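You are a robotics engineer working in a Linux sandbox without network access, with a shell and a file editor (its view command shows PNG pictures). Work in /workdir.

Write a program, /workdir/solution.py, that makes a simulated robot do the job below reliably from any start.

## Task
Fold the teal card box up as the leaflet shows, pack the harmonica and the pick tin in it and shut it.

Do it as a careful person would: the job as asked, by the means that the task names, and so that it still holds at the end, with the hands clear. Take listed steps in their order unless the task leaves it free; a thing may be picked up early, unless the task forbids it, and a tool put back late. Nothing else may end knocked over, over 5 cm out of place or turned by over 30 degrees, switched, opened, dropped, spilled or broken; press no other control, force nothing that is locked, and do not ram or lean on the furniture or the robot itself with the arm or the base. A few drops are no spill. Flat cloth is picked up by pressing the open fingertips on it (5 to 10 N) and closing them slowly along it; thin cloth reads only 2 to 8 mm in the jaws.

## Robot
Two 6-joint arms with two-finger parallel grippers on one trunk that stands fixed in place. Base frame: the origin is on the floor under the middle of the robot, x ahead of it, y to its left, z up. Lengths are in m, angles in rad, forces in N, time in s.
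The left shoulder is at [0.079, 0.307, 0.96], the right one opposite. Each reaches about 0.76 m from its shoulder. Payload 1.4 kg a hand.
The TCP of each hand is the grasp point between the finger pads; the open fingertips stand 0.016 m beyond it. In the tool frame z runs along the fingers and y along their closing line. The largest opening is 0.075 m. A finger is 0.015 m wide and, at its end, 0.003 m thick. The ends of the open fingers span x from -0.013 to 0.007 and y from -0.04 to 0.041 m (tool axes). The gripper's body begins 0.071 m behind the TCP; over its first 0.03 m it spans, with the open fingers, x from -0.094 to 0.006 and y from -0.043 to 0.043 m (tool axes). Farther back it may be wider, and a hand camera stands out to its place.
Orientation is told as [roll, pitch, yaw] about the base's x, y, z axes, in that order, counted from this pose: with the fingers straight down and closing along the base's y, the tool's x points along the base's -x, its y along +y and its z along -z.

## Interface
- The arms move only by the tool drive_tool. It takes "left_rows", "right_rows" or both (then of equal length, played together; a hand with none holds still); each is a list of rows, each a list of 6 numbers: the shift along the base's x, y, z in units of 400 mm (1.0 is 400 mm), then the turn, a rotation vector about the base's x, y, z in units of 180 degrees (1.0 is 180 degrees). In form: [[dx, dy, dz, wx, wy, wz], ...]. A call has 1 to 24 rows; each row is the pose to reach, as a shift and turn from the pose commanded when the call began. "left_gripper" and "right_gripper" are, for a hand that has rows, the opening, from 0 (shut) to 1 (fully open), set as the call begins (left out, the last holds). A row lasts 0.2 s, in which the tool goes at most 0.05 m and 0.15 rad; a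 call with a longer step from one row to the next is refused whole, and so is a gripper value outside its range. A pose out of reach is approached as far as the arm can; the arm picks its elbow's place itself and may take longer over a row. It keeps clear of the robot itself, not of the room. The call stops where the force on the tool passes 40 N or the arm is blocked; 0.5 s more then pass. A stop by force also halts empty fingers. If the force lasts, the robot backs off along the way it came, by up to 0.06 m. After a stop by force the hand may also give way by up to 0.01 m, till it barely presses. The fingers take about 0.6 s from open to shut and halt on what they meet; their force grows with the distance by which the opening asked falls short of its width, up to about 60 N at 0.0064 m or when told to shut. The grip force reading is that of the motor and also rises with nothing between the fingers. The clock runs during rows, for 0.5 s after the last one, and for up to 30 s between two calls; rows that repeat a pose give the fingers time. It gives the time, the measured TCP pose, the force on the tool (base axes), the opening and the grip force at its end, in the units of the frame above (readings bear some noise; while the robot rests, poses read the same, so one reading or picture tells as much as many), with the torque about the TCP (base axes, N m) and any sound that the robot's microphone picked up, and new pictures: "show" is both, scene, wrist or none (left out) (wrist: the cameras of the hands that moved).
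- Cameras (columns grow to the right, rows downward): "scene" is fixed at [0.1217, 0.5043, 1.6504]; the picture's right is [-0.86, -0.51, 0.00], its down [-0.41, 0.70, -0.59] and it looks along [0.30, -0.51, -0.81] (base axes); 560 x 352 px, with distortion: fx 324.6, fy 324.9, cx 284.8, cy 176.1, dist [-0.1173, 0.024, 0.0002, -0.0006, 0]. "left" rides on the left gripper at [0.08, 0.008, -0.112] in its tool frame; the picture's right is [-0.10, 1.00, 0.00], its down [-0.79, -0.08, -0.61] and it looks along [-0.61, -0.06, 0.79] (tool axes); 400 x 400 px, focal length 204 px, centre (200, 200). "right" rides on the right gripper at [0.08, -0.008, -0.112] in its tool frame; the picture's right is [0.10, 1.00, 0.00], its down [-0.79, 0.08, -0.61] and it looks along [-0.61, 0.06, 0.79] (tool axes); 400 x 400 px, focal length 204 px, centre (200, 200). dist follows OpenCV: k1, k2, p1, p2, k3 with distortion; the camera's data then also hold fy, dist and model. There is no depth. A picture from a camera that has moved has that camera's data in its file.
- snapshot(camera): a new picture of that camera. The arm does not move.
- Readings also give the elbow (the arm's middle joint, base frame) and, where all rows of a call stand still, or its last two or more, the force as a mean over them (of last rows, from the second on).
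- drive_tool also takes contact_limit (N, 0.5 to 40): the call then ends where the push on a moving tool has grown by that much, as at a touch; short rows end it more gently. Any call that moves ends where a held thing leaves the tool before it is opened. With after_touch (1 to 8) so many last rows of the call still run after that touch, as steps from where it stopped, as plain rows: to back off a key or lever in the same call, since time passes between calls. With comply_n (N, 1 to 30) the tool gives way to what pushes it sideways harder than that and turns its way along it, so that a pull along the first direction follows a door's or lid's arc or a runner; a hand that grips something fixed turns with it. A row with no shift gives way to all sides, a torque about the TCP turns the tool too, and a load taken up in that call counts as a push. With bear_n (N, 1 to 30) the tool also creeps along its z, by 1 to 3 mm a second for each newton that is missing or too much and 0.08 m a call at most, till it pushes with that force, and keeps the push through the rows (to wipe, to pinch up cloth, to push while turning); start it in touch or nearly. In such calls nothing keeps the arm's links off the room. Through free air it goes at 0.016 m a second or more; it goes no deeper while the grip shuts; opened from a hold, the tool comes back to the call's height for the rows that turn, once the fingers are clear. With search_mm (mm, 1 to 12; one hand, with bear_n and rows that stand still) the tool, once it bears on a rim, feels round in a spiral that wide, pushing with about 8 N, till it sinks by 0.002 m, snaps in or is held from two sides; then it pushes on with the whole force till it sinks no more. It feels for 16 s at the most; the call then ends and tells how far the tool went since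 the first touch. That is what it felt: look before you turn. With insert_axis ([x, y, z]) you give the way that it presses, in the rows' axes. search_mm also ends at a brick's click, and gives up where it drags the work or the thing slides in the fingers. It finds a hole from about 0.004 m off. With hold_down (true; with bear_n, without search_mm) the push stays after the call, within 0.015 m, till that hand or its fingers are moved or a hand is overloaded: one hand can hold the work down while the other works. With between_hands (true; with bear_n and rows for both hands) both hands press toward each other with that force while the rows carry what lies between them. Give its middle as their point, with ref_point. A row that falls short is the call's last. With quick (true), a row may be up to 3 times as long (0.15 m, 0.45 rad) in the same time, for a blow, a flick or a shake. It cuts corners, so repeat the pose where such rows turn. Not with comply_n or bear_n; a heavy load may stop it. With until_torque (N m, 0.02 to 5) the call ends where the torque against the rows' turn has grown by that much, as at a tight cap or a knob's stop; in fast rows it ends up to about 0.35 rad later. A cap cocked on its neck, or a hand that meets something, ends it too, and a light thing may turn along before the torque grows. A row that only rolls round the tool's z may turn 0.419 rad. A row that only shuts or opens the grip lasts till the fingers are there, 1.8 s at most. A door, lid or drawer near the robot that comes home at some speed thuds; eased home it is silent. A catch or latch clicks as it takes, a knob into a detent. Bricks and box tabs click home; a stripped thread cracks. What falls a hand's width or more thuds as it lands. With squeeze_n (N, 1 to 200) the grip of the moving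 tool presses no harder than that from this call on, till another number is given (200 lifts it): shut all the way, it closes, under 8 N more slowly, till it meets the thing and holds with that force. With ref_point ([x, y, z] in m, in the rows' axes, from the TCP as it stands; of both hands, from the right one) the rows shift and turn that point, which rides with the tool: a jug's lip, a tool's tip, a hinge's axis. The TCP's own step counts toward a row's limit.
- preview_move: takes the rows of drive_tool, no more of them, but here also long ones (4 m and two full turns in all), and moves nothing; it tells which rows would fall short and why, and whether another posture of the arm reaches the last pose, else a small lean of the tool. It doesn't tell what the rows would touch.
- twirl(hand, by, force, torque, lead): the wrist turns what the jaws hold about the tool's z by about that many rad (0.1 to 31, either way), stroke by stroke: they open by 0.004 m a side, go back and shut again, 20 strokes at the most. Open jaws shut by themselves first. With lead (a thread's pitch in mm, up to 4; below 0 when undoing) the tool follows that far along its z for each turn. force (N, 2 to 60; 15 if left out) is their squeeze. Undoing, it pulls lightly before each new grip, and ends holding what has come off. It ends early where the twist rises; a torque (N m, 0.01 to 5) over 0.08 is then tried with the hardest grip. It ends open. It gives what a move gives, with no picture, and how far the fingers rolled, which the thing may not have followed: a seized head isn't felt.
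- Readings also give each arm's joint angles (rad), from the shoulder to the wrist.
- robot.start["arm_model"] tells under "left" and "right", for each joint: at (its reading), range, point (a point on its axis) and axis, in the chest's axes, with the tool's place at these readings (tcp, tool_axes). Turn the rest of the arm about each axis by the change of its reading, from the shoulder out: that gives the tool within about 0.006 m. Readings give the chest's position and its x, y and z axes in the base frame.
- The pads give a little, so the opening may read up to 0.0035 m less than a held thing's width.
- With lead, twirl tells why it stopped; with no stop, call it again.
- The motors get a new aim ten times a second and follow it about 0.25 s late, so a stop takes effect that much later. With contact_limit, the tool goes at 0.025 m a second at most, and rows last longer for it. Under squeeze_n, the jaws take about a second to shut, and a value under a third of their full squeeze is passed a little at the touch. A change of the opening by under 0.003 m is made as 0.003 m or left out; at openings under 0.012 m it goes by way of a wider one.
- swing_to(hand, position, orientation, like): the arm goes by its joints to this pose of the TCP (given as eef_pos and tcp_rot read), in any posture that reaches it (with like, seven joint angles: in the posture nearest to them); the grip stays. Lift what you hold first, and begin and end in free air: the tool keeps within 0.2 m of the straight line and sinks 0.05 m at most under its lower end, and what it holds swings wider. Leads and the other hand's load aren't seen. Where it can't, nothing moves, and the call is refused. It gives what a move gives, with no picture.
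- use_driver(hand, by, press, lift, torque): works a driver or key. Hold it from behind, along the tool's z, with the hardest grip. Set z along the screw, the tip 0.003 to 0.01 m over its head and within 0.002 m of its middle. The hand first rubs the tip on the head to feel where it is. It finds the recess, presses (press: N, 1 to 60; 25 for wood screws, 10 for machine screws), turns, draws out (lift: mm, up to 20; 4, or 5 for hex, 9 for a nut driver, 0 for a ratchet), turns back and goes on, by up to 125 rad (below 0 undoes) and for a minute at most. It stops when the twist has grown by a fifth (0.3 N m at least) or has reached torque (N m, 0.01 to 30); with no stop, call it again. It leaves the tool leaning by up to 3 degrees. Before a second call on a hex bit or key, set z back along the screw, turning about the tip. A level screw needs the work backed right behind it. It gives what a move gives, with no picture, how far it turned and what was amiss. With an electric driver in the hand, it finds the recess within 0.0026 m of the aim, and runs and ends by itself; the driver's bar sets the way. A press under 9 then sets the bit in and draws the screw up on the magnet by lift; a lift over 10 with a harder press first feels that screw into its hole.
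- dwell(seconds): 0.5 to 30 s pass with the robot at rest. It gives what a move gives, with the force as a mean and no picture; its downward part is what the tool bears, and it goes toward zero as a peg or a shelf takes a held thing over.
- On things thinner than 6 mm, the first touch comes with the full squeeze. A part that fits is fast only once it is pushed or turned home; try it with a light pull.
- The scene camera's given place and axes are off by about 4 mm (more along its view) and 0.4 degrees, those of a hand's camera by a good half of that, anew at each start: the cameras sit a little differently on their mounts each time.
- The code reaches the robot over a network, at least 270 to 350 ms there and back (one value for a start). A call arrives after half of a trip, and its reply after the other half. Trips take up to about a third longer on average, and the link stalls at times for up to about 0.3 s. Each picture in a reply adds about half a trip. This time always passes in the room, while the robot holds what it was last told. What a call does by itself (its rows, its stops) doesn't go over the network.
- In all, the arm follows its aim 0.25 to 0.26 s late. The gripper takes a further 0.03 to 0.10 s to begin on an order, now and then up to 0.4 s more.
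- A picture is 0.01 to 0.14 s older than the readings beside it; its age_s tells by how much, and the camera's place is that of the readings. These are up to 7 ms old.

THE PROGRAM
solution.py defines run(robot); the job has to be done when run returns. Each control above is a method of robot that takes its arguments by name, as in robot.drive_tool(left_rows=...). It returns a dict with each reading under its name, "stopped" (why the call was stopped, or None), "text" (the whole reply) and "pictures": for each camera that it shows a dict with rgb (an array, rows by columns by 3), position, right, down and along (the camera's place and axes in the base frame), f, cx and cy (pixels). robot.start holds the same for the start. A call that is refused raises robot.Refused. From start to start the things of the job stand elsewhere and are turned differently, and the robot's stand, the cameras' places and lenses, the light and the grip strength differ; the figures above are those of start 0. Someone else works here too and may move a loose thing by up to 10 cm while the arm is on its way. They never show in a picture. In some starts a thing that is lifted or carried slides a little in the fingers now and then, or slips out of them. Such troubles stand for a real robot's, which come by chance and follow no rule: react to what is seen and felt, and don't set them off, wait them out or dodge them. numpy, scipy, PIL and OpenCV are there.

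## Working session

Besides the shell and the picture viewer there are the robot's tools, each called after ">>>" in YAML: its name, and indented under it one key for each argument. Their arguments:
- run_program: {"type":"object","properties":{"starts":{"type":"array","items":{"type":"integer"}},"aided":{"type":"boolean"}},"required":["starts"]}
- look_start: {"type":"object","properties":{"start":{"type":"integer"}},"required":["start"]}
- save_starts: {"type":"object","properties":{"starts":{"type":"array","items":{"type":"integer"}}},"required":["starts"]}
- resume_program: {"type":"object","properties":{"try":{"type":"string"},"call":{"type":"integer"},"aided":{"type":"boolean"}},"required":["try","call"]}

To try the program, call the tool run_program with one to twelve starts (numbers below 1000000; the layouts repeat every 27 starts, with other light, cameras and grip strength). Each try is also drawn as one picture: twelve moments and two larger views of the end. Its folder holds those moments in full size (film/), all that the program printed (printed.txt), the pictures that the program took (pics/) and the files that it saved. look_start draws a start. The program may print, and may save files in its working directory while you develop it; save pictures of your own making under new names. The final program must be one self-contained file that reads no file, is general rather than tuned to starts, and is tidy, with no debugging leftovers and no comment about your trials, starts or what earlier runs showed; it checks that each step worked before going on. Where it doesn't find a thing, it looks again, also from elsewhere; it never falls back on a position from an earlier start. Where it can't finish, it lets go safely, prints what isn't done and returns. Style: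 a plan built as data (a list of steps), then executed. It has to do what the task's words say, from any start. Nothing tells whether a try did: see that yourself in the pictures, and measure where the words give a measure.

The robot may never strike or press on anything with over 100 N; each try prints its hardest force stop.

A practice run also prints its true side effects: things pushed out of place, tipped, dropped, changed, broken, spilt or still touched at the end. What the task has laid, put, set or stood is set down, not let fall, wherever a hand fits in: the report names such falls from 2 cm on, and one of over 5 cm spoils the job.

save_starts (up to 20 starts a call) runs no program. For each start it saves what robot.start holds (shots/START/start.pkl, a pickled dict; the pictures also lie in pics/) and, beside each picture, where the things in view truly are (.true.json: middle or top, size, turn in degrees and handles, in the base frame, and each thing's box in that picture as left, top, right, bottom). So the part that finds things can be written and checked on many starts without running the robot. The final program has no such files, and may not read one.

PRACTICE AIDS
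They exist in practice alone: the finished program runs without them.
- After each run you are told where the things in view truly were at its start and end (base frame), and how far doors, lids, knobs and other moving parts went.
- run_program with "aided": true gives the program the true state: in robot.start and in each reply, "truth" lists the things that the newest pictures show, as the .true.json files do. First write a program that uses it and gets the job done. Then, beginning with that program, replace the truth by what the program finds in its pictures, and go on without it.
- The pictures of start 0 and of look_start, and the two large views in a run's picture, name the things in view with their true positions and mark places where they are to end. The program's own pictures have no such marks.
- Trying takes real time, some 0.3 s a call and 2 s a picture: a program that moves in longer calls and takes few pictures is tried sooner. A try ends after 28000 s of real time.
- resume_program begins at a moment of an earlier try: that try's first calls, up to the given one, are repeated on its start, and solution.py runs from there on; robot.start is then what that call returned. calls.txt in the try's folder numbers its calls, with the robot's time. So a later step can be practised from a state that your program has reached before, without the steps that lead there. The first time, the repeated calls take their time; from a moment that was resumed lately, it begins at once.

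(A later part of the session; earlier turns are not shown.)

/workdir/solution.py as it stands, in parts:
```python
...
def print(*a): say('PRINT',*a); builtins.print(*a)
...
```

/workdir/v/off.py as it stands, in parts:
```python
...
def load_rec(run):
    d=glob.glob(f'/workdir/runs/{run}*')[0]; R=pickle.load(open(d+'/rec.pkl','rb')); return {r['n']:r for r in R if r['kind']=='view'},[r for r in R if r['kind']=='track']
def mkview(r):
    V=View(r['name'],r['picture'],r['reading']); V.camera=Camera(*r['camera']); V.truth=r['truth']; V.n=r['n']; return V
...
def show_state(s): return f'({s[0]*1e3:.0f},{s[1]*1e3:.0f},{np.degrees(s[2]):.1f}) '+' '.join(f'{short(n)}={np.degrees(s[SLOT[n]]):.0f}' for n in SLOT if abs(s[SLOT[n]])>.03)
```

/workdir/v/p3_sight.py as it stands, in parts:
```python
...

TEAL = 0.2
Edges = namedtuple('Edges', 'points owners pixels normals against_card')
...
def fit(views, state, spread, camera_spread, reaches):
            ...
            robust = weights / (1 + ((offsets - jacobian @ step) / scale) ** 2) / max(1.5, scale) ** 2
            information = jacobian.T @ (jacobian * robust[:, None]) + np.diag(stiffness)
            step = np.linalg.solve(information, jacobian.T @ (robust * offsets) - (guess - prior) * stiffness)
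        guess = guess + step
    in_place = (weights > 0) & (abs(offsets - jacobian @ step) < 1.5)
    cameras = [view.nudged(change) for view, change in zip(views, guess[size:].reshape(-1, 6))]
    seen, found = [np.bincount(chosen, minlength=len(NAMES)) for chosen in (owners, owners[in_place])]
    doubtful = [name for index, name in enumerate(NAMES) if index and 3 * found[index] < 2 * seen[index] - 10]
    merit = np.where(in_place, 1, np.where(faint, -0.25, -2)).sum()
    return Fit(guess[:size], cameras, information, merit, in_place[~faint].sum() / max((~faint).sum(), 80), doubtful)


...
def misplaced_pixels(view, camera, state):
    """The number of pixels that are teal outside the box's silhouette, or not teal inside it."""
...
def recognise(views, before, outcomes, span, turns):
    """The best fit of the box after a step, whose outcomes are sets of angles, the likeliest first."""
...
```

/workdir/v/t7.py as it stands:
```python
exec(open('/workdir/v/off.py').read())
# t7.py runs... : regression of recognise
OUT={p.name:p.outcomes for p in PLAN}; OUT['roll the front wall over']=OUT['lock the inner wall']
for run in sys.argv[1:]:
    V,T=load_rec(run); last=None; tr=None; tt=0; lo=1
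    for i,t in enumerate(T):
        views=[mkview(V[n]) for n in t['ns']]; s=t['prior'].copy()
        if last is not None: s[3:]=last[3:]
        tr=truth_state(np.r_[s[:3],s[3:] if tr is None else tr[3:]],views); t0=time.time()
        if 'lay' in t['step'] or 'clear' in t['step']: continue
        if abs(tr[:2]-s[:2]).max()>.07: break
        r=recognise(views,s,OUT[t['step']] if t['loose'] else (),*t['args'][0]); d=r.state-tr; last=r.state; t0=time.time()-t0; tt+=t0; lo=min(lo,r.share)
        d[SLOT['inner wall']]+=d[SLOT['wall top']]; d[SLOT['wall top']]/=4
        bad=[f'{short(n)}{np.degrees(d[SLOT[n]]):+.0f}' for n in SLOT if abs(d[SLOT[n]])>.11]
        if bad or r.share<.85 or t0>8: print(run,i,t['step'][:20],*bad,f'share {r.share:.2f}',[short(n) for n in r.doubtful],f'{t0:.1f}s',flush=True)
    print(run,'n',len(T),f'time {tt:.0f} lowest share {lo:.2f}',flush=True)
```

View /workdir/v/m.png

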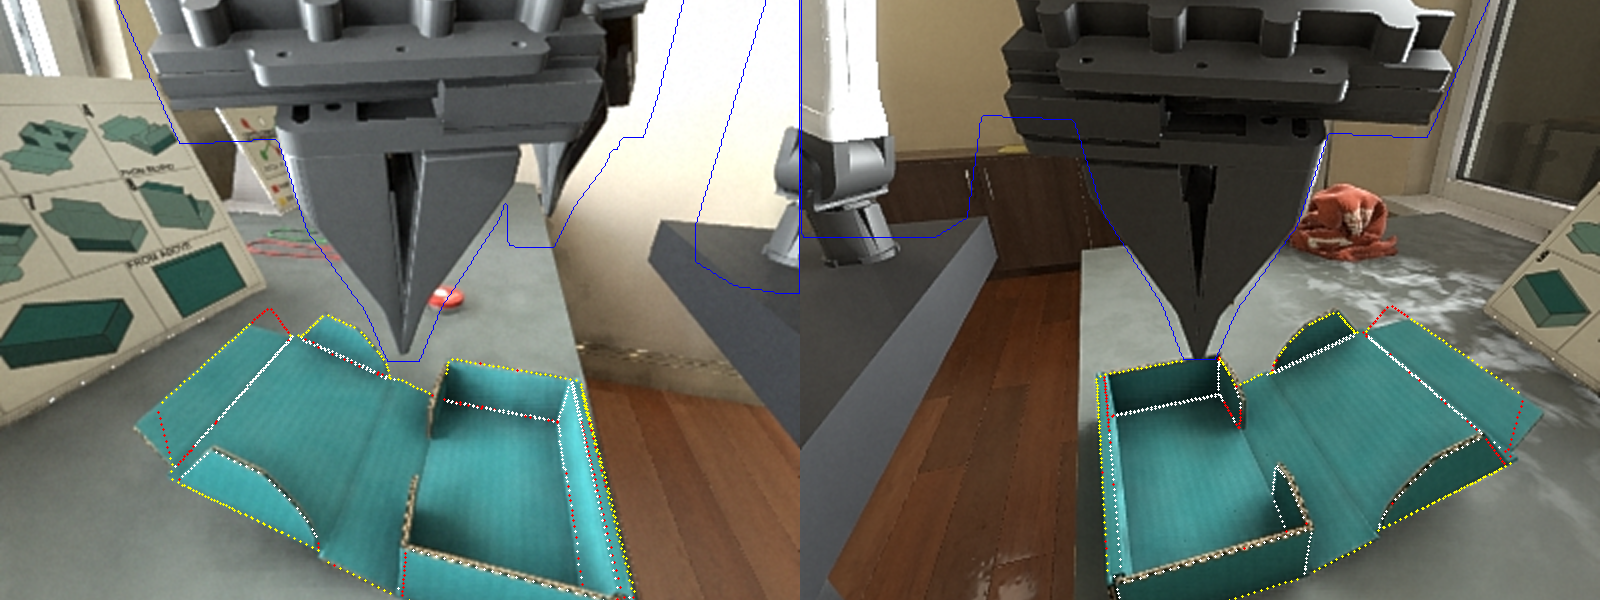

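```bash
cd /workdir; cat > v/t15.py <<'E'
exec(open('/workdir/v/off.py').read())
V,T=load_rec(sys.argv[1]); t=[t for t in T if int(sys.argv[2]) in t['ns']][0]
views=[mkview(V[n]) for n in t['ns']]; print('prior',show_state(t['prior']))
_fit=fit
def fit(views,state,*a):
    r=_fit(views,state,*a); print(show_state(state)[-42:],'->',show_state(r.state)[-42:],round(r.merit),sum(misplaced_pixels(v,c,r.state) for v,c in zip(views,r.cameras)),f'{r.share:.2f}',r.doubtful); return r
r=recognise(views,t['prior'],t['loose'],*t['args'][0])
E
python3 v/t15.py 086_start35 231; sed -n '/== \[212\]/,/== \[231\]/p' runs/086_start35/log.txt | cut -c1-150 | head -24
```

```text
prior (359,4,-89.2) rs=89 ls=89 rfe=90 lfe=90 rbe=85 lbe=87 fw=89 wt=87 iw=92 bw=22 lf=3 rlw=92 llw=93
 wt=87 iw=92 bw=35 l=8 lf=58 rlw=92 llw=93 -> w=89 wt=87 iw=92 bw=19 lf=54 rlw=92 llw=93 1015 3342 0.89 []
 wt=87 iw=92 bw=35 l=8 lf=20 rlw=92 llw=93 -> wt=87 iw=92 bw=23 l=-4 lf=16 rlw=92 llw=94 48 5632 0.47 ['right back ear', 'left back ear', 'front wall', 'wall top', 'inner wall', 'back wall', 'lid flap']
wt=87 iw=92 bw=45 l=25 lf=58 rlw=92 llw=93 ->  wt=87 iw=92 bw=48 l=9 lf=54 rlw=92 llw=93 -357 13684 0.35 ['right back ear', 'left back ear', 'front wall', 'wall top', 'inner wall', 'back wall', 'lid', 'lid flap', 'right lid wing', 'left lid wing']
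fw=90 wt=87 iw=92 bw=22 lf=3 rlw=92 llw=93 -> fw=89 wt=87 iw=92 bw=19 lf=4 rlw=92 llw=93 1014 3034 0.97 []
w=90 wt=87 iw=92 bw=19 lf=54 rlw=92 llw=93 -> w=89 wt=87 iw=92 bw=19 lf=53 rlw=92 llw=93 1050 3322 0.90 []
== [212] fold the lid flap (real 704s)
#213 438s l -151,60,167 aim -150,60,170 f 0,0,0 w0.0 | 
#214 440s r 50,-52,28 aim 50,-53,26 f 0,0,0 w34.0 | 
#215 442s r 49,-52,28 aim 50,-53,26 f 0,0,0 w8.8 | 
#216 443s r 50,-52,28 aim 50,-53,26 f 0,0,-3 w8.8 | 
#217 446s l -29,250,53 aim -30,248,47 f 0,0,0 w59.8 | 
#218 450s l -31,65,161 aim -30,70,166 f 0,-1,0 w59.8 | 
#219 451s l -29,63,163 aim -30,70,166 f 0,-1,0 w41.8 | 
#220 452s l -28,62,163 aim -30,70,166 f 0,-1,0 w22.8 | 
#221 453s l -30,62,165 aim -30,70,166 f 0,-1,0 w0.0 | 
#222 458s l -31,128,125 aim -30,127,126 f 0,0,0 w0.0 | 
#223 460s l -30,153,127 aim -30,152,127 f 0,0,0 w0.0 | 
#224 462s l -30,153,128 aim -30,152,127 f 0,0,0 w22.1 | 
#225 465s l -117,69,184 aim -120,70,190 f 0,0,0 w22.1 | 
#226 466s r 49,-51,29 aim 50,-53,26 f 0,0,0 w8.8 | 
#227 467s r 49,-52,28 aim 50,-53,26 f 0,0,0 w33.7 | 
#228 469s r 53,-53,92 aim 50,-53,95 f 0,0,0 w33.7 | 
#229 471s l -89,61,178 aim -89,62,180 f 0,0,0 w0.0 | r 91,-3,181 aim 90,-1,180 f 0,0,0 w0.0 | 
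   TRUE (363,-1,-90.0) rs=89 ls=89 lfe=90 rbe=84 lbe=86 fw=89 wt=87 iw=92 bw=20 rlw=93 llw=93  
   err (-3.0,4.6,1.0) [2.0s] share 0.90
== [231] pack the harmonica (real 775s)
```

```bash
cd /workdir; for d in runs/07[78]* runs/086* runs/091*; do echo "$(basename $d) $(awk '/^== /{f=($0~/lid flap/)} f' $d/log.txt | grep -E 'aim -30,(70,166|12[0-9],12[0-9])|TRUE' | sed -E 's/.* l (-?[0-9]+),([0-9,]+) aim.* w([0-9.]+).*/\2:\3/; s/.*TRUE.*iw=[0-9]+//; s/rlw.*/;/; s/.*TRUE.*bw/bw/' | tr '\n' ' ')"; done | cut -c1-260
```

```text
077_start0 74,166:60.1 67,166:41.2 67,166:22.3 66,166:1.9 128,125:1.9  lf=59 ; 
077_start13 74,163:60.3 66,164:41.5 65,164:22.6 67,164:2.0 129,128:2.0  l=6 lf=56 ; 
077_start18 78,169:60.5 69,167:41.8 68,167:22.7 67,167:2.2 128,125:2.2  lf=60 ; 
077_start2 
077_start24 
077_start7 
078_start14 76,169:60.5 70,168:41.5 70,167:22.6 73,169:1.9 126,122:1.9  l=18 lf=56 ; 
078_start2 82,177:59.6 70,168:41.4 68,167:22.6 68,167:1.9 128,125:1.9  lf=60 ; 
078_start21 82,177:59.9 69,165:40.9 68,165:23.0 67,165:2.2 131,130:2.2  lf=60 ; 
078_start24 79,173:60.0 71,170:40.9 70,170:23.2 71,170:2.0 126,119:2.0  l=16 lf=58 ; 
078_start4 83,176:60.0 70,166:41.0 67,166:23.0 67,166:2.0 128,124:2.0  bw=39 lf=60 ; 
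078_start9 78,170:60.2 69,168:41.3 67,168:22.3 67,168:2.0 126,129:2.0  lf=60 ; 
086_start28 74,167:60.5 68,166:41.6 67,166:22.5 66,166:2.1 128,126:2.1  bw=38 lf=60 ; 
086_start30 74,170:59.9 68,167:40.9 67,167:23.0 67,167:2.0 128,126:2.0  bw=39 lf=59 ; 
086_start32 85,178:60.5 78,179:41.6 68,167:22.7 68,166:2.2 128,128:1.9  bw=37 lf=60 ; 
086_start33 76,168:60.0 68,166:40.9 67,166:23.0 66,165:2.1 128,127:2.1  lf=59 ; 
086_start35 65,161:59.8 63,163:41.8 62,163:22.8 62,165:0.0 128,125:0.0  bw=20 ; 
086_start37 64,161:60.2 63,166:41.1 62,165:22.1 63,166:0.0 128,127:0.0  bw=10 ; 67,162:60.5 63,164:41.4 63,164:22.4 62,165:0.0 128,127:0.0  bw=8 ; 66,162:60.2 63,166:41.3 61,165:22.2 62,166:0.0 128,128:0.0  bw=7 ; 
086_start38 81,174:59.9 68,168:40.9 69,168:23.0 68,169:2.0 128,128:2.0  lf=61 ; 
086_start39 76,170:60.2 68,167:41.3 67,166:22.5 67,166:2.0 128,130:2.0  bw=38 lf=59 ; 
091_start37 73,165:60.2 68,166:41.3 67,166:22.2 70,167:1.9 129,126:1.9  l=12 lf=57 ; 
```

```bash
cd /workdir; grep -B3 -E 'lw\+23|lf-26' runs/086*/log.txt runs/07[78]*/log.txt | grep -E 'TRUE|err|#' | cut -c1-170 | grep -v ' aim [^|]*| $' ; sed -i 's/merit = np.where(in_place, 1, np.where(faint, -0.25, -2)).sum()/merit = np.where(in_place, np.where(faint, FAINT, 1), np.where(faint, -0.25, -2)).sum()/; s/^TEAL = 0.2/TEAL = 0.2\nFAINT = 0.4/' v/p3_sight.py;  python3 v/t15.py 086_start35 231
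```

```text
runs/086_start39/log.txt-   TRUE (385,-17,-0.0) rs=90 ls=90 rfe=90 lfe=90 rbe=89 lbe=89 fw=89 wt=88 iw=91 bw=88 l=95 lf=85 rlw=92 llw=92  
runs/086_start39/log.txt:   err (-9.0,-7.2,-0.8) rbe-4 lbe-7 lf-26 [2.8s] share 0.91
runs/078_start14/log.txt-   TRUE (357,-2,-88.0) rs=89 ls=89 lfe=90 rbe=85 lbe=84 fw=90 wt=78 iw=101 bw=16 l=10 rlw=38 llw=93  
runs/078_start14/log.txt:   err (0.3,-2.0,-0.7) wt+9 iw-9 rlw+23 [1.3s] share 0.95
runs/078_start21/log.txt-   TRUE (369,-6,-90.0) rs=89 ls=90 rfe=90 lfe=90 rbe=85 lbe=84 fw=89 wt=89 iw=90 bw=23 llw=39  
runs/078_start21/log.txt:   err (-8.7,-1.2,-0.5) llw+23 [1.6s] share 0.90
prior (359,4,-89.2) rs=89 ls=89 rfe=90 lfe=90 rbe=85 lbe=87 fw=89 wt=87 iw=92 bw=22 lf=3 rlw=92 llw=93
 wt=87 iw=92 bw=35 l=8 lf=58 rlw=92 llw=93 -> w=89 wt=87 iw=92 bw=19 lf=54 rlw=92 llw=93 615 3342 0.89 []
 wt=87 iw=92 bw=35 l=8 lf=20 rlw=92 llw=93 -> wt=87 iw=92 bw=23 l=-4 lf=16 rlw=92 llw=94 -219 5632 0.47 ['right back ear', 'left back ear', 'front wall', 'wall top', 'inner wall', 'back wall', 'lid flap']
wt=87 iw=92 bw=45 l=25 lf=58 rlw=92 llw=93 ->  wt=87 iw=92 bw=48 l=9 lf=54 rlw=92 llw=93 -520 13684 0.35 ['right back ear', 'left back ear', 'front wall', 'wall top', 'inner wall', 'back wall', 'lid', 'lid flap', 'right lid wing', 'left lid wing']
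fw=90 wt=87 iw=92 bw=22 lf=3 rlw=92 llw=93 -> fw=89 wt=87 iw=92 bw=19 lf=4 rlw=92 llw=93 701 3034 0.97 []
fw=90 wt=87 iw=92 bw=19 lf=4 rlw=92 llw=93 -> fw=89 wt=87 iw=92 bw=19 lf=5 rlw=92 llw=93 704 3034 0.97 []
```

```bash
cd /workdir; export OMP_NUM_THREADS=1; sed 's/^# t7.*/FAINT=float(os.environ["F"])/' v/t7.py > v/t7b.py; R="086_start28 086_start33 086_start35 086_start37 086_start38 078_start14 078_start21 078_start2/"; (F=1 timeout 560 python3 v/t7b.py $R > /tmp/a.txt 2>&1 &); F=0.4 timeout 560 python3 v/t7b.py $R > /tmp/b.txt 2>&1; sleep 10; echo F=1; cut -c1-130 /tmp/a.txt; echo F=.4; cut -c1-130 /tmp/b.txt
```

```text
F=1
086_start28 n 18 time 24 lowest share 0.90
086_start33 16 fold the lid flap bw+12 share 0.95 [] 1.9s
086_start33 n 21 time 23 lowest share 0.85
086_start35 12 fold the lid flap lf+53 share 0.89 [] 1.5s
086_start35 13 pack the harmonica lf+52 share 0.89 [] 0.7s
086_start35 14 pack the harmonica lf+52 share 0.89 [] 0.9s
086_start35 15 pack the harmonica lf+51 share 0.90 [] 0.7s
086_start35 16 pack the harmonica lf+52 share 0.90 [] 0.6s
086_start35 n 17 time 17 lowest share 0.89
086_start37 8 fold the back wall u bw+22 share 0.96 [] 1.2s
086_start37 n 14 time 19 lowest share 0.93
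086_start38 15 fold the lid flap bw+11 share 0.95 [] 2.1s
086_start38 n 23 time 24 lowest share 0.91
078_start14 12 fold the right wing rlw+23 share 0.95 [] 1.7s
078_start14 13 fold the right wing rlw+8 share 0.95 [] 1.4s
078_start14 15 fold the lid flap bw+8 share 0.95 [] 2.0s
078_start14 19 shut the lid lbe-7 share 0.84 [] 2.0s
078_start14 n 20 time 29 lowest share 0.84
078_start21 15 fold the left wing llw+23 share 0.90 [] 1.6s
078_start21 18 fold the lid flap bw+13 share 0.95 [] 2.6s
078_start21 23 shut the lid share 0.84 [] 1.7s
078_start21 n 24 time 27 lowest share 0.84
Traceback (most recent call last):
  File "/workdir/v/t7b.py", line 5, in <module>
    V,T=load_rec(run); last=None; tr=None; tt=0; lo=1
        ~~~~~~~~^^^^^
  File "<string>", line 22, in load_rec
NotADirectoryError: [Errno 20] Not a directory: '/workdir/runs/078_start2/log.txt/rec.pkl'
F=.4
086_start28 n 18 time 24 lowest share 0.90
086_start33 16 fold the lid flap bw+12 share 0.95 [] 1.9s
086_start33 n 21 time 22 lowest share 0.85
086_start35 n 17 time 19 lowest share 0.96
086_start37 8 fold the back wall u bw+22 share 0.96 [] 1.3s
086_start37 n 14 time 19 lowest share 0.93
086_start38 15 fold the lid flap bw+11 share 0.95 [] 2.2s
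086_start38 n 23 time 24 lowest share 0.91
078_start14 12 fold the right wing rlw+23 share 0.95 [] 1.1s
078_start14 13 fold the right wing rlw+8 share 0.95 [] 1.5s
078_start14 15 fold the lid flap bw+8 share 0.95 [] 2.2s
078_start14 19 shut the lid lbe-7 share 0.84 [] 2.3s
078_start14 n 20 time 28 lowest share 0.84
078_start21 15 fold the left wing llw+23 share 0.90 [] 1.5s
078_start21 18 fold the lid flap bw+13 share 0.95 [] 1.6s
078_start21 23 shut the lid share 0.84 [] 2.9s
078_start21 n 24 time 24 lowest share 0.84
Traceback (most recent call last):
  File "/workdir/v/t7b.py", line 5, in <module>
    V,T=load_rec(run); last=None; tr=None; tt=0; lo=1
        ~~~~~~~~^^^^^
  File "<string>", line 22, in load_rec
NotADirectoryError: [Errno 20] Not a directory: '/workdir/runs/078_start2/log.txt/rec.pkl'
```

```bash
cd /workdir; ls; wc -l v/p[1-6]_*.py; cat v/mk; cat v/p1_arms.py
```

```text
__pycache__
pics
runs
shots
solution.py
start0
v
w
  299 v/p1_arms.py
  108 v/p2_card.py
  304 v/p3_sight.py
  208 v/p4_job.py
  582 v/p5_steps.py
   89 v/p6_plan.py
 1590 total
#!/bin/bash
cd /workdir; cat v/p[1-6]_*.py v/dev.py > solution.py; [ -f v/exp.py ] && cat v/exp.py >> solution.py; echo "CFG.update($1)" >> solution.py; python3 -m py_compile solution.py
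"""Folds the teal card box as its leaflet shows, packs the harmonica and the pick tin, and shuts it.

The box frame has its origin on the table under the middle of the box's base, X toward its right
side and Y toward its lid. The steps give their ways in that frame, in mm, degrees and N. All else
is in the robot's base frame, in m and rad.
"""
import re
from collections import namedtuple
from contextlib import suppress
from functools import partial

import cv2
import numpy as np
from scipy.ndimage import map_coordinates
from scipy.optimize import least_squares
from scipy.spatial.transform import Rotation

TABLE = 0.75
HANDS = ('left', 'right')
SIDE = {'left': -1, 'right': 1}
OTHER = {'left': 'right', 'right': 'left'}


class Hitch(Exception):
    """A step could not be carried through."""


# ---------------------------------------------------------------- geometry

def vec(values):
    return np.array(values, float)


def norm(v):
    return np.linalg.norm(v, axis=-1)


def unit(v):
    v = vec(v)
    return v / (norm(v)[..., None] + 1e-12)


def cos_sin(degrees):
    return np.cos(np.radians(degrees)), np.sin(np.radians(degrees))


def wrap(angle, period=360):
    return (angle + period / 2) % period - period / 2


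def turn(rotation_vector):
    return cv2.Rodrigues(vec(rotation_vector))[0]


def turn_of(rot):
    return Rotation.from_matrix(rot).as_rotvec()


def rot_x(degrees):
    return turn([np.radians(degrees), 0, 0])


def rot_y(degrees):
    return turn([0, np.radians(degrees), 0])


def rot_z(degrees):
    return turn([0, 0, np.radians(degrees)])


def leaning(toward, degrees):
    """The turn that tips the vertical toward a level direction."""
    return turn(unit([-toward[1], toward[0], 0]) * np.radians(degrees))


# ---------------------------------------------------------------- arms

JOINTS = [0, 1, 3, 4, 5, 6]
STIFFNESS = vec([80, 75, 75, 10.5, 10.3, 10.3])  # N m per rad
EASY_POSTURE = vec([0, 0.3, 1.6, 1.2, 1.57, 0])
LEAST_ELBOW_BEND = 0.72
MAX_OPENING = 0.075
DOWN = np.diag([-1.0, 1, -1])
TIP = vec([-0.002, 0, 0.016])
NO_FORCE = np.zeros(3)

# `spot`, a point in the tool's axes, is to be at `point` and to push with `force`.
Pose = namedtuple('Pose', 'point rot force spot', defaults=(NO_FORCE, TIP))


def fingertip(opening):
    """The tip of one finger at an opening from 0 to 1, whose sign picks the finger."""
    return TIP + [0, opening * MAX_OPENING / 2, 0]


def about(pose, spot):
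    """The same pose, told by another spot of the tool."""
    return pose._replace(point=pose.point + pose.rot @ (spot - pose.spot), spot=spot)


def between(a, b, share):
    a = about(a, b.spot)
    rot = turn(turn_of(b.rot @ a.rot.T) * share) @ a.rot
    return Pose(a.point + (b.point - a.point) * share, rot, a.force + (b.force - a.force) * share, b.spot)


def rows_needed(a, b, step, turn_step):
    push = norm(b.force - a.force)
    shift = max(norm(about(a, spot).point - about(b, spot).point) for spot in (b.spot, np.zeros(3)))
    angle = norm(turn_of(b.rot @ a.rot.T))
    return max(1, int(np.ceil(max((shift + push * 0.004) / step, (angle + push * 0.02) / turn_step))))


def read_pose(reading, hand):
    rot = Rotation.from_euler('xyz', reading[hand + '_tcp_rot']).as_matrix() @ DOWN
    return Pose(vec(reading[hand + '_eef_pos']), rot, spot=np.zeros(3))


def read_joints(reading, hand):
    return vec(reading[hand + '_joint angles'])[JOINTS]


class Arm:
    """One arm's kinematics, and what calibration has found out about it."""

    def __init__(self, model, chest):
        self.at = vec(model['at'])[JOINTS]
        self.low, self.high = (vec(model['range'])[JOINTS] + [0.03, -0.03]).T
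        self.low[2] = LEAST_ELBOW_BEND
        self.pivots = vec(model['point'])[JOINTS] + chest
        self.axes = unit(model['axis'])[JOINTS]
        self.tcp = vec(model['tcp']) + chest
        self.tool = Rotation.from_matrix(vec(model['tool_axes']).T).as_matrix()
        self.offset = np.zeros(6)  # true joint angles less their readings
        self.mount = np.zeros(3)  # the hand camera's true place less the given one

    def forward(self, joints, spot=np.zeros(3)):
        """The place of a spot of the tool, the tool's axes, and their Jacobian."""
        rot, shift, axes, pivots = np.eye(3), np.zeros(3), [], []
        for axis, pivot, angle in zip(self.axes, self.pivots, joints - self.at):
            axes.append(rot @ axis)
            pivots.append(rot @ pivot + shift)
            local = turn(axis * angle)
            rot, shift = rot @ local, shift + rot @ (pivot - local @ pivot)
        point = rot @ (self.tcp + self.tool @ spot) + shift
        return point, rot @ self.tool, np.r_[np.cross(axes, point - vec(pivots)).T, vec(axes).T]

    def solve(self, pose, joints=EASY_POSTURE):
        """Joint readings for a true pose, and by how much they miss it. The turn gives way first."""
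        weight = vec([1, 1, 1, 0.04, 0.04, 0.04])
        for _ in range(80):
            point, rot, jacobian = self.forward(joints + self.offset, pose.spot)
            error = np.r_[pose.point - point, turn_of(pose.rot @ rot.T)] * weight
            jacobian *= weight[:, None]
            for _ in range(3):
                step = np.linalg.solve(jacobian.T @ jacobian + 1e-5 * np.eye(6), jacobian.T @ error)
                blocked = ((joints <= self.low) & (step < 0)) | ((joints >= self.high) & (step > 0))
                if not blocked.any():
                    break
                jacobian[:, blocked] = 0
            if abs(step).max() < 2e-4:
                break
            joints = np.clip(joints + step * min(1, 0.25 / abs(step).max()), self.low, self.high)
        return joints, norm(error)

    def commands(self, poses, joints):
        """The TCP poses to command for true poses: they lead the soft joints by the force wanted."""
        result = []
        for pose in poses:
            joints, _ = self.solve(pose, np.clip(joints, self.low, self.high))
            lead = self.forward(joints, pose.spot)[2][:3].T @ pose.force / STIFFNESS
            point, rot, _ = self.forward(np.clip(joints + lead, self.low, self.high))
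            result.append(Pose(point, rot, spot=np.zeros(3)))
        return result

    def correction(self, joints, offset):
        """The turn and shift from where the hand is read to where it is."""
        (point, rot, _), (true_point, true_rot, _) = self.forward(joints), self.forward(joints + offset)
        change = true_rot @ rot.T
        return change, true_point - change @ point


class Hands:
    """Moves both hands along ways given by true poses."""

    def __init__(self, robot):
        self.robot, self.reading = robot, robot.start
        chest = vec(robot.start['chest position'])
        self.arm = {hand: Arm(robot.start['arm_model'][hand], chest) for hand in HANDS}
        self.command = {hand: read_pose(self.reading, hand) for hand in HANDS}
        self.aim = dict(self.command)
        self.adrift = set(HANDS)  # hands whose commanded pose is not known exactly
        self.clicks = 0

    def call(self, control, **arguments):
        self.reading = {**self.reading, **getattr(self.robot, control)(**arguments)}
        self.clicks += sum(line.count('click') for line in self.reading['text'].split('\n') if 'heard' in line)
        return self.reading

    def width(self, hand):
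        return self.reading[hand + '_width']

    def true_pose(self, hand, spot=TIP):
        arm, pose = self.arm[hand], read_pose(self.reading, hand)
        change, shift = arm.correction(read_joints(self.reading, hand), arm.offset)
        return about(pose._replace(point=change @ pose.point + shift, rot=change @ pose.rot), spot)

    def swing(self, hand, pose):
        """Goes to a pose through free air; tells whether the robot would."""
        command, = self.arm[hand].commands([pose], EASY_POSTURE)
        angles = Rotation.from_matrix(command.rot @ DOWN).as_euler('xyz')
        try:
            self.call('swing_to', hand=hand, position=command.point.tolist(), orientation=angles.tolist())
        except self.robot.Refused:
            return False
        self.command[hand], self.aim[hand] = command, pose
        self.adrift.discard(hand)
        if self.reading['stopped']:
            self.lose_track()
        return not self.reading['stopped']

    def lose_track(self, hands=HANDS):
        self.command.update({hand: read_pose(self.reading, hand) for hand in hands})

    def move(self, ways, grips=None, step=0.03, hold=0, carrying=False):
        """Takes each hand straight from pose to pose of its way, the hands keeping pace."""
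        rows = {hand: [] for hand in ways}
        for index in range(max(map(len, ways.values()))):
            goals = {hand: way[min(index, len(way) - 1)] for hand, way in ways.items()}
            count = max(rows_needed(self.aim[hand], goal, step, 0.135) for hand, goal in goals.items())
            for hand, goal in goals.items():
                rows[hand] += [between(self.aim[hand], goal, (k + 1) / count) for k in range(count)]
            self.aim.update(goals)
        rows = {hand: poses + poses[-1:] * hold for hand, poses in rows.items()}
        options = {hand + '_gripper': float(opening) for hand, opening in (grips or {}).items()}
        rest = self.drive(rows, options)
        if rest and not carrying:
            rest = self.drive({hand: rows.get(hand, [self.aim[hand]] * rest)[-rest:] for hand in HANDS}, options)
        if rest:
            self.aim = {hand: self.true_pose(hand) for hand in HANDS}
            raise Hitch(self.reading['stopped'] or 'a hand could not get there')

    def drive(self, rows, options):
        """Sends rows of true poses; returns how many of them a stop has left undone."""
        commands = {hand: self.arm[hand].commands(poses, read_joints(self.reading, hand))
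                    for hand, poses in rows.items()}
        total = len(next(iter(rows.values())))
        queue, last = [], dict(self.command)
        for index in range(total):
            count = max(rows_needed(last[hand], commands[hand][index], 0.049, 0.148) for hand in rows)
            for k in range(count):
                queue.append((index, {hand: between(last[hand], commands[hand][index], (k + 1) / count)
                                      for hand in rows}))
            last = queue[-1][1]
        for first in range(0, len(queue), 23):
            batch = queue[first:first + 23]
            arguments = dict(options)
            for hand in rows:
                start = self.command[hand]
                arguments[hand + '_rows'] = [
                    np.r_[(row[hand].point - start.point) / 0.4, turn_of(row[hand].rot @ start.rot.T) / np.pi].tolist()
                    for _, row in batch]
            reply = self.call('drive_tool', **arguments)
            self.command.update(batch[-1][1])
            short = 'hand out of reach' in reply['text']
            if reply['stopped'] or short:
                self.lose_track(HANDS if reply['stopped'] else rows)
                self.adrift.update(rows if short else ())
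                row = re.search(r'(?:stopped in|the arm can:) row (\d+)', reply['text'])
                return total - batch[min(int(row[1]), len(batch)) - 1 if row else 0][0]
        return 0

    def grip(self, grips, hold=3):
        self.move({hand: [self.aim[hand]] for hand in grips}, grips, hold=hold)

    def steer(self, directions, most=10, beyond=np.inf):
        """Pushes harder or softer along directions until the hands are level with their aims."""
        for _ in range(4):
            ways = {}
            for hand, direction in directions.items():
                aim = self.aim[hand]
                short = (aim.point - self.true_pose(hand, aim.spot).point) @ direction
                if not -beyond < short < 0.0012:
                    along = direction @ self.arm[hand].forward(read_joints(self.reading, hand), aim.spot)[2][:3]
                    force = aim.force + direction * 0.9 * short / (along @ (along / STIFFNESS))
                    ways[hand] = [aim._replace(force=force * min(1, most / norm(force)))]
            if not ways:
                break
            self.move(ways, hold=1)

    def settle(self, *hands):
        """Lets the next move start from where the fingertips have got to."""
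        for hand in hands:
            self.aim[hand] = about(self.aim[hand], TIP)._replace(point=self.true_pose(hand).point)

    def risen(self, hand, height=0.08):
        """The way that eases a hand's push and takes it straight up."""
        pose = about(self.aim[hand], TIP)._replace(force=NO_FORCE)
        return [pose, pose._replace(point=np.r_[pose.point[:2], max(pose.point[2], TABLE + height)])]
```

```bash
cd /workdir; cat v/p2_card.py; cat v/dev.py
```

```text
# ---------------------------------------------------------------- the card box

THICKNESS = 0.0016
Panel = namedtuple('Panel', 'parent crease axis outline')


def mirrored(outline):
    return [(-x, y) for x, y in outline[::-1]]


def across(half):
    return half + mirrored(half)


SIDE_WALL = [(86.5, -53.3), (134, -53.3), (134, 53.3), (86.5, 53.3)]
FRONT_EAR = [(89, -53.3), (89, -111.6), (122.3, -111.6), (132.2, -92), (132.2, -53.3)]
BACK_EAR = [(89, 53.3), (131.8, 53.3), (131.8, 87.4), (122.1, 106.5), (89, 106.5)]
WING = [(82, 108), (90, 110), (99.5, 117.9), (109.4, 130.7), (120.8, 151.8), (120.8, 184.2), (82, 200.2)]
PANELS = {
    'base': Panel(None, (0, 0), (1, 0), across([(86.5, -56.5), (86.5, 56.7)])),
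    'right side': Panel('base', (86.5, 0), (0, -1), SIDE_WALL),
    'left side': Panel('base', (-86.5, 0), (0, 1), mirrored(SIDE_WALL)),
    'right front ear': Panel('right side', (110, -53.3), (-1, 0), FRONT_EAR),
    'left front ear': Panel('left side', (-110, -53.3), (-1, 0), mirrored(FRONT_EAR)),
    'right back ear': Panel('right side', (110, 53.3), (1, 0), BACK_EAR),
    'left back ear': Panel('left side', (-110, 53.3), (1, 0), mirrored(BACK_EAR)),
    'front wall': Panel('base', (0, -56.5), (-1, 0), across([(87, -103.8), (87, -56.5)])),
    'wall top': Panel('front wall', (0, -103.8), (-1, 0), across([(84.5, -110.5), (84.5, -103.8)])),
    'inner wall': Panel('wall top', (0, -110.5), (-1, 0), across([(81.5, -155.5), (84.4, -110.5)])),
    'back wall': Panel('base', (0, 56.7), (1, 0), across([(87, 56.7), (87, 103.6)])),
    'lid': Panel('back wall', (0, 103.6), (1, 0), across([(83, 103.6), (83, 206.8)])),
    'lid flap': Panel('lid', (0, 206.8), (1, 0), across([(77.3, 206.8), (65.6, 245.2)])),
    'right lid wing': Panel('lid', (82, 155), (0, -1), WING),
    'left lid wing': Panel('lid', (-82, 155), (0, 1), mirrored(WING)),
}
NAMES = list(PANELS)
BLANK_MIDDLE = vec([0, 0.044, 0])

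# The box's state is a vector: x, y, yaw, and then the angle of each panel's crease.
SLOT = {name: 2 + index for index, name in enumerate(NAMES) if index}
LOCKED = {'left side': 89, 'right side': 89, 'left front ear': 90, 'right front ear': 90,
          'front wall': 89.5, 'wall top': 87, 'inner wall': 92}


def flat_blank(x, y, yaw):
    return np.r_[x, y, yaw, np.zeros(len(SLOT))]


def refolded(state, angles):
    state = state.copy()
    for panel, angle in angles.items():
        state[SLOT[panel]] = np.radians(angle)
    return state


def is_standing(state):
    """Whether the front wall stands upright, which it only does with the inner wall locked."""
    return state[SLOT['front wall']] > np.radians(80)


def panel_frames(state):
    """The turn and shift of each panel from its place in the flat blank."""
    rots, shifts = [turn([0, 0, state[2]])], [vec([state[0], state[1], TABLE + THICKNESS / 2])]
    for name in NAMES[1:]:
        panel = PANELS[name]
        parent, crease = NAMES.index(panel.parent), vec([*panel.crease, 0]) / 1000
        local = turn(vec([*panel.axis, 0]) * state[SLOT[name]])
        rots.append(rots[parent] @ local)
        shifts.append(shifts[parent] + rots[parent] @ (crease - local @ crease))
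    return vec(rots), vec(shifts)


def placed(frames, points, owners):
    return np.einsum('nij,nj->ni', frames[0][owners], points) + frames[1][owners]


def sample_edges():
    """Points along all panels' outlines, their outward normals, their panels, and the panels' bounds."""
    points, normals, owners, bounds = [], [], [], []
    for index, name in enumerate(NAMES):
        outline, lines = vec(PANELS[name].outline) / 1000, []
        for a, b in zip(outline, np.roll(outline, -1, 0)):
            normal = unit([b[1] - a[1], a[0] - b[0]])
            lines.append([*normal, normal @ a])
            for x, y in np.linspace(a, b, max(1, int(norm(b - a) / 0.004)) + 2)[1:-1]:
                if name == 'inner wall' and normal[1] < -0.99:
                    y = -0.1574 if 0.032 < abs(x) < 0.064 else -0.1544  # the two tabs
                points.append([x, y, 0])
                normals.append([*normal, 0])
                owners.append(index)
        bounds.append(vec(lines))
    return vec(points), vec(normals), np.array(owners), bounds


EDGE, EDGE_NORMAL, EDGE_OWNER, BOUNDS = sample_edges()


def cast(frames, origin, rays):
    """The distance along each ray to each panel, infinite where it misses."""
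    distances = np.full((len(rays), len(NAMES)), np.inf)
    for index, (rot, shift, bounds) in enumerate(zip(*frames, BOUNDS)):
        start, local = (origin - shift) @ rot, rays @ rot
        length = -start[2] / np.where(abs(local[:, 2]) < 1e-9, 1e-9, local[:, 2])
        inside = ((start[:2] + local[:, :2] * length[:, None]) @ bounds[:, :2].T < bounds[:, 2] + 3e-4).all(1)
        distances[inside & (length > 0), index] = length[inside & (length > 0)]
    return distances


# ================================================================ development only
import pickle, time, os, traceback
from scipy.spatial import ConvexHull
np.set_printoptions(precision=3,suppress=True,linewidth=200)
CFG=dict(resume=None,stop=None,use_truth=False,item_truth=False,check=True,only=None,spy=False)
_log=open('log.txt','w'); REC=[]; N=[0]; STEP=['']
import builtins
def say(*a): builtins.print(*a,file=_log,flush=True)
def short(n): return ''.join(w[0] for w in n.split())
def fmt(v): return ','.join(f'{a:.0f}' for a in v)
_call=Hands.call
def call(self,control,**k):
    try: o=_call(self,control,**k)
    except self.robot.Refused as e: say('  REFUSED',control,str(e)[:300]); raise
    N[0]+=1
    if control=='snapshot': return o
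    extra=[l for l in o['text'].split('\n') if not l.startswith(('left','right','chest','time:','stops so far')) or 'out of reach' in l]
    m=f"#{N[0]} {o['time']:.0f}s "
    for h in HANDS:
        if h+'_rows' in k or k.get('hand')==h:
            if self.box is None or control!='drive_tool': m+=f"{control[:5]} {h[0]} {fmt(self.true_pose(h).point*1e3)} "
            else: a=self.aim[h]; m+=f"{h[0]} {fmt(self.tip(h,a.spot))} aim {fmt(self.in_box(a.point))} f {fmt(a.force@self.axes())} w{o[h+'_width']*1e3:.1f} | "
    say(m,*extra); return o
Hands.call=call
_view=Job.view
def view(self,c):
    V=_view(self,c); V.truth={t['name']:t for t in self.reading.get('truth',[])}; V.n=N[0]
    REC.append(dict(kind='view',n=N[0],step=STEP[0],name=c,picture=V.picture,reading={k:v for k,v in V.reading.items() if k not in('pictures','truth','text','arm_model')},camera=tuple(V.camera),truth=V.truth,box=None if self.box is None else self.box.copy()))
    return V
Job.view=view
def true_state(self,views):
    T={}; s=self.box.copy()
    for V in views: T.update(V.truth)
    b=T.get('teal card box')
    if b: s[:2]=b['centre'][:2]; s[2]+=np.radians(wrap(b['yaw']-np.degrees(s[2])))
    known=[]
    for n in SLOT:
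        if 'teal card box '+n in T: s[SLOT[n]]=np.radians(T['teal card box '+n]['now']); known.append(n)
    return s,known,b
def show_state(s,known=SLOT): return f'({s[0]*1e3:.0f},{s[1]*1e3:.0f},{np.degrees(s[2]):.1f}) '+' '.join(f'{short(n)}={np.degrees(s[SLOT[n]]):.0f}' for n in known if abs(s[SLOT[n]])>.03)
_track=Job.track
def track(self,views,loose,*a,**k):
    prior=self.box.copy(); t=time.time(); r=_track(self,views,loose,*a,**k); t=time.time()-t
    REC.append(dict(kind='track',ns=[V.n for V in views],prior=prior,loose=list(loose),step=STEP[0],args=(a,k),result=self.box.copy()))
    if any(V.truth for V in views):
        s,known,b=true_state(self,views); d=self.box-s
        say('   TRUE',show_state(s,known),'' if b is None else f"tilt {b['tilt']}" if b['tilt'] else '','' if b else 'NOBOX')
        say(f'   err ({d[0]*1e3:.1f},{d[1]*1e3:.1f},{np.degrees(d[2]):.1f})',*[f'{short(n)}{np.degrees(d[SLOT[n]]):+.0f}' for n in known if abs(d[SLOT[n]])>.05],f'[{t:.1f}s]',f'share {r:.2f}')
        if CFG['use_truth']: self.box=s
    else: say('   SEEN',show_state(self.box),f'[{t:.1f}s]',f'share {r:.2f}')
    return r
Job.track=track
_se=Job.sight_error
def sight_errors(self,a):
    r=_se(self,a); say('   SIGHT',fmt(r)); return r
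Job.sight_error=sight_errors
_cal=Job.calibrate
def calibrate(self,views):
    t=time.time(); r=_cal(self,views); say('calibrated',len(r),'of',len(views),show_state(self.box),f'[{time.time()-t:.1f}s]')
    for h in HANDS: say('  ',h,np.round(np.degrees(self.arm[h].offset),1),np.round(self.arm[h].mount*1e3,1))
    if views[0].truth: s=true_state(self,views[-4:])[0]; say('   err',np.round((self.box-s)[:3]*[1e3,1e3,57.3],1))
    return r
Job.calibrate=calibrate
def find_truth(self,name,near=None):
    for c in (KINDS[name].hand,'scene',OTHER[KINDS[name].hand]):
        t=self.view(c).truth.get(name)
        if t: self.things[name]=Thing(vec(t['centre'][:2]),t['yaw']); say('   ITEM',name,t['centre'],t['yaw'],t['tilt'],'in box',fmt(self.in_box(vec(t['centre'])))); return
    say('   ITEM unseen',name)
    if near is None: raise Hitch('unseen')
_spot=spot_thing
def spot_thing(view,kind,centre,span):
    sc,th=_spot(view,kind,centre,span); name=[n for n in KINDS if kind in KINDS[n].looks][0]; t=view.truth.get(name)
    say(f'   SPOT #{view.n} {name}{"/edge"*(kind.rim>.02)} {sc:.2f} at {fmt(th.xy*1e3)} {th.heading}',f"true {fmt(vec(t['centre'])*1e3)} {t['yaw']} tilt {t['tilt']}" if t else ''); return sc,th
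_HC={}
def hand_geo(w):
    k=round(w*1e3)
    if k not in _HC:
        P=[]; E=[]
        for h in hand_hulls(k*1e-3)+CAMERA_HULLS:
            c=ConvexHull(h); E.append(c.equations)
            for tri in c.simplices:
                for a,b in ((0,1),(1,2),(0,2)): P.append(np.linspace(h[tri[a]],h[tri[b]],5))
        _HC[k]=(np.unique(np.round(np.concatenate(P),4),axis=0),E)
    return _HC[k]
def hull_dist(P,pose,w):
    L=(P-pose.point)@pose.rot; return min((L@e[:,:3].T+e[:,3]).max(1).min() for e in hand_geo(w)[1])
_drive=Hands.drive
def drive(self,rows,grips):
    if CFG['check'] and self.box is not None:
        W={h:grips[h+'_gripper']*.075 if h+'_gripper' in grips else self.width(h) for h in HANDS}; n=len(next(iter(rows.values()))); idx=sorted(set(list(range(0,n,3))+[n-1])); worst=(1,0); msg={}
        C={h:self.arm[h].commands([rows[h][i] for i in idx],read_joints(self.reading,h)) if h in rows else [self.command[h]]*len(idx) for h in HANDS}
        for j,i in enumerate(idx):
            a,b=C['left'][j],C['right'][j]
            if norm(a.point-b.point)<.25: worst=min(worst,(min(hull_dist(hand_geo(W['left'])[0]@a.rot.T+a.point,b,W['right']),hull_dist(hand_geo(W['right'])[0]@b.rot.T+b.point,a,W['left'])),i))
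            for h in rows:
                p=about(rows[h][i],np.zeros(3)); G=hand_geo(W[h])[0]; low=(G[G[:,2]<0]@p.rot.T+p.point)[:,2].min()-TABLE
                if low<.002: msg[h+' table']=f'{low*1e3:.0f}@{i}'
                c,wr=p.point+p.rot@[.08,0,-.112],p.point+p.rot@[-.044,0,-.24]
                if c[0]<.19 or wr[0]<.19: msg[h+' body']=f'{c[0]:.2f},{wr[0]:.2f}@{i}'
                q,e=self.arm[h].solve(rows[h][i],np.clip(read_joints(self.reading,h),self.arm[h].low,self.arm[h].high))
                if e>.002: msg[h+' reach']=f'{e*1e3:.0f}@{i}/{n} {np.round(q,2)}'
        if worst[0]<.022: msg['hands']=f'{worst[0]*1e3:.0f}@{worst[1]}/{n}'
        if msg: say('  !!',msg)
    r=_drive(self,rows,grips)
    if CFG['spy'] and any(k in STEP[0] for k in CFG['spy']):
        V=[self.view(h) for h in rows]; s,known,b=true_state(self,V); say('      spy',show_state(s,[n for n in known if abs(s[SLOT[n]]-self.box[SLOT[n]])>.04]),b and b['tilt'] or '')
    return r
Hands.drive=drive
def dump(job,index):
    d={k:v for k,v in job.__dict__.items() if k not in('robot','reading','arm','aim','command','things')}
    d['arm']={h:a.__dict__ for h,a in job.arm.items()}
    for k in('aim','command','things'): d[k]={h:tuple(p) for h,p in getattr(job,k).items()}
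    pickle.dump((index,N[0],d),open(f'state_{N[0]}.pkl','wb'))
def load(robot,f):
    index,N[0],d=pickle.load(open(f,'rb')); job=Job.__new__(Job); job.__dict__.update(d); job.robot=robot; job.reading=robot.start; job.__dict__.setdefault('handled',set(KINDS))
    job.arm={h:Arm.__new__(Arm) for h in HANDS}
    for h in HANDS: job.arm[h].__dict__.update(d['arm'][h])
    for k,c in(('aim',Pose),('command',Pose),('things',Thing)): setattr(job,k,{h:c(*p) for h,p in d[k].items()})
    return index,job
def find_state(robot):
    import glob
    if robot.start['time']==0: return None
    out=[]
    for f in glob.glob('/workdir/runs/*/calls.txt'):
        d=os.path.dirname(f)
        if int(os.path.basename(d)[:3])<68: continue
        for l in open(f):
            w=l.split()
            if len(w)>1 and w[0].isdigit() and abs(float(w[1])-robot.start['time'])<.26 and os.path.exists(f'{d}/state_{w[0]}.pkl'):
                c=pickle.load(open(f'{d}/state_{w[0]}.pkl','rb'))[2]['command']
                out.append((abs(float(w[1])-robot.start['time'])+5*sum(norm(c[h][0]-vec(robot.start[h+'_eef_pos'])) for h in HANDS),f'{d}/state_{w[0]}.pkl'))
    return min(out)[1]
def run(robot):
    if CFG['item_truth']: Job.find=find_truth
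    t0=time.time()
    if CFG['resume']=='auto': CFG['resume']=find_state(robot); say('resume',CFG['resume'])
    first,job=load(robot,CFG['resume']) if CFG['resume'] else (0,Job(robot))
    try:
        if CFG['only']: return CFG['only'](job)
        if CFG.get('first'): first=[CFG['first'] in p.name for p in PLAN].index(True)
        for index,step in list(enumerate(PLAN))[first:]:
            if CFG['stop'] and CFG['stop'] in step.name: break
            STEP[0]=step.name; act=step.act
            def act(job,act=act): dump(job,index); say(f'== [{N[0]}] {step.name} (real {time.time()-t0:.0f}s)'); return act(job)
            if not carry_out(job,step._replace(act=act,tries=min(step.tries,CFG.get('tries',99)) if step.tries<9 else step.tries)): say('FAILED',step.name); print('FAILED',step.name); job.let_go(); break
        else: say('ALL DONE'); print('ALL DONE')
        dump(job,index)
    except Exception as e: say(traceback.format_exc()[-900:]); builtins.print("CRASH",repr(e))
    finally: pickle.dump(REC,open('rec.pkl','wb')); say(f'real {time.time()-t0:.0f}s')
import builtins
def print(*a): say('PRINT',*a); builtins.print(*a)
```

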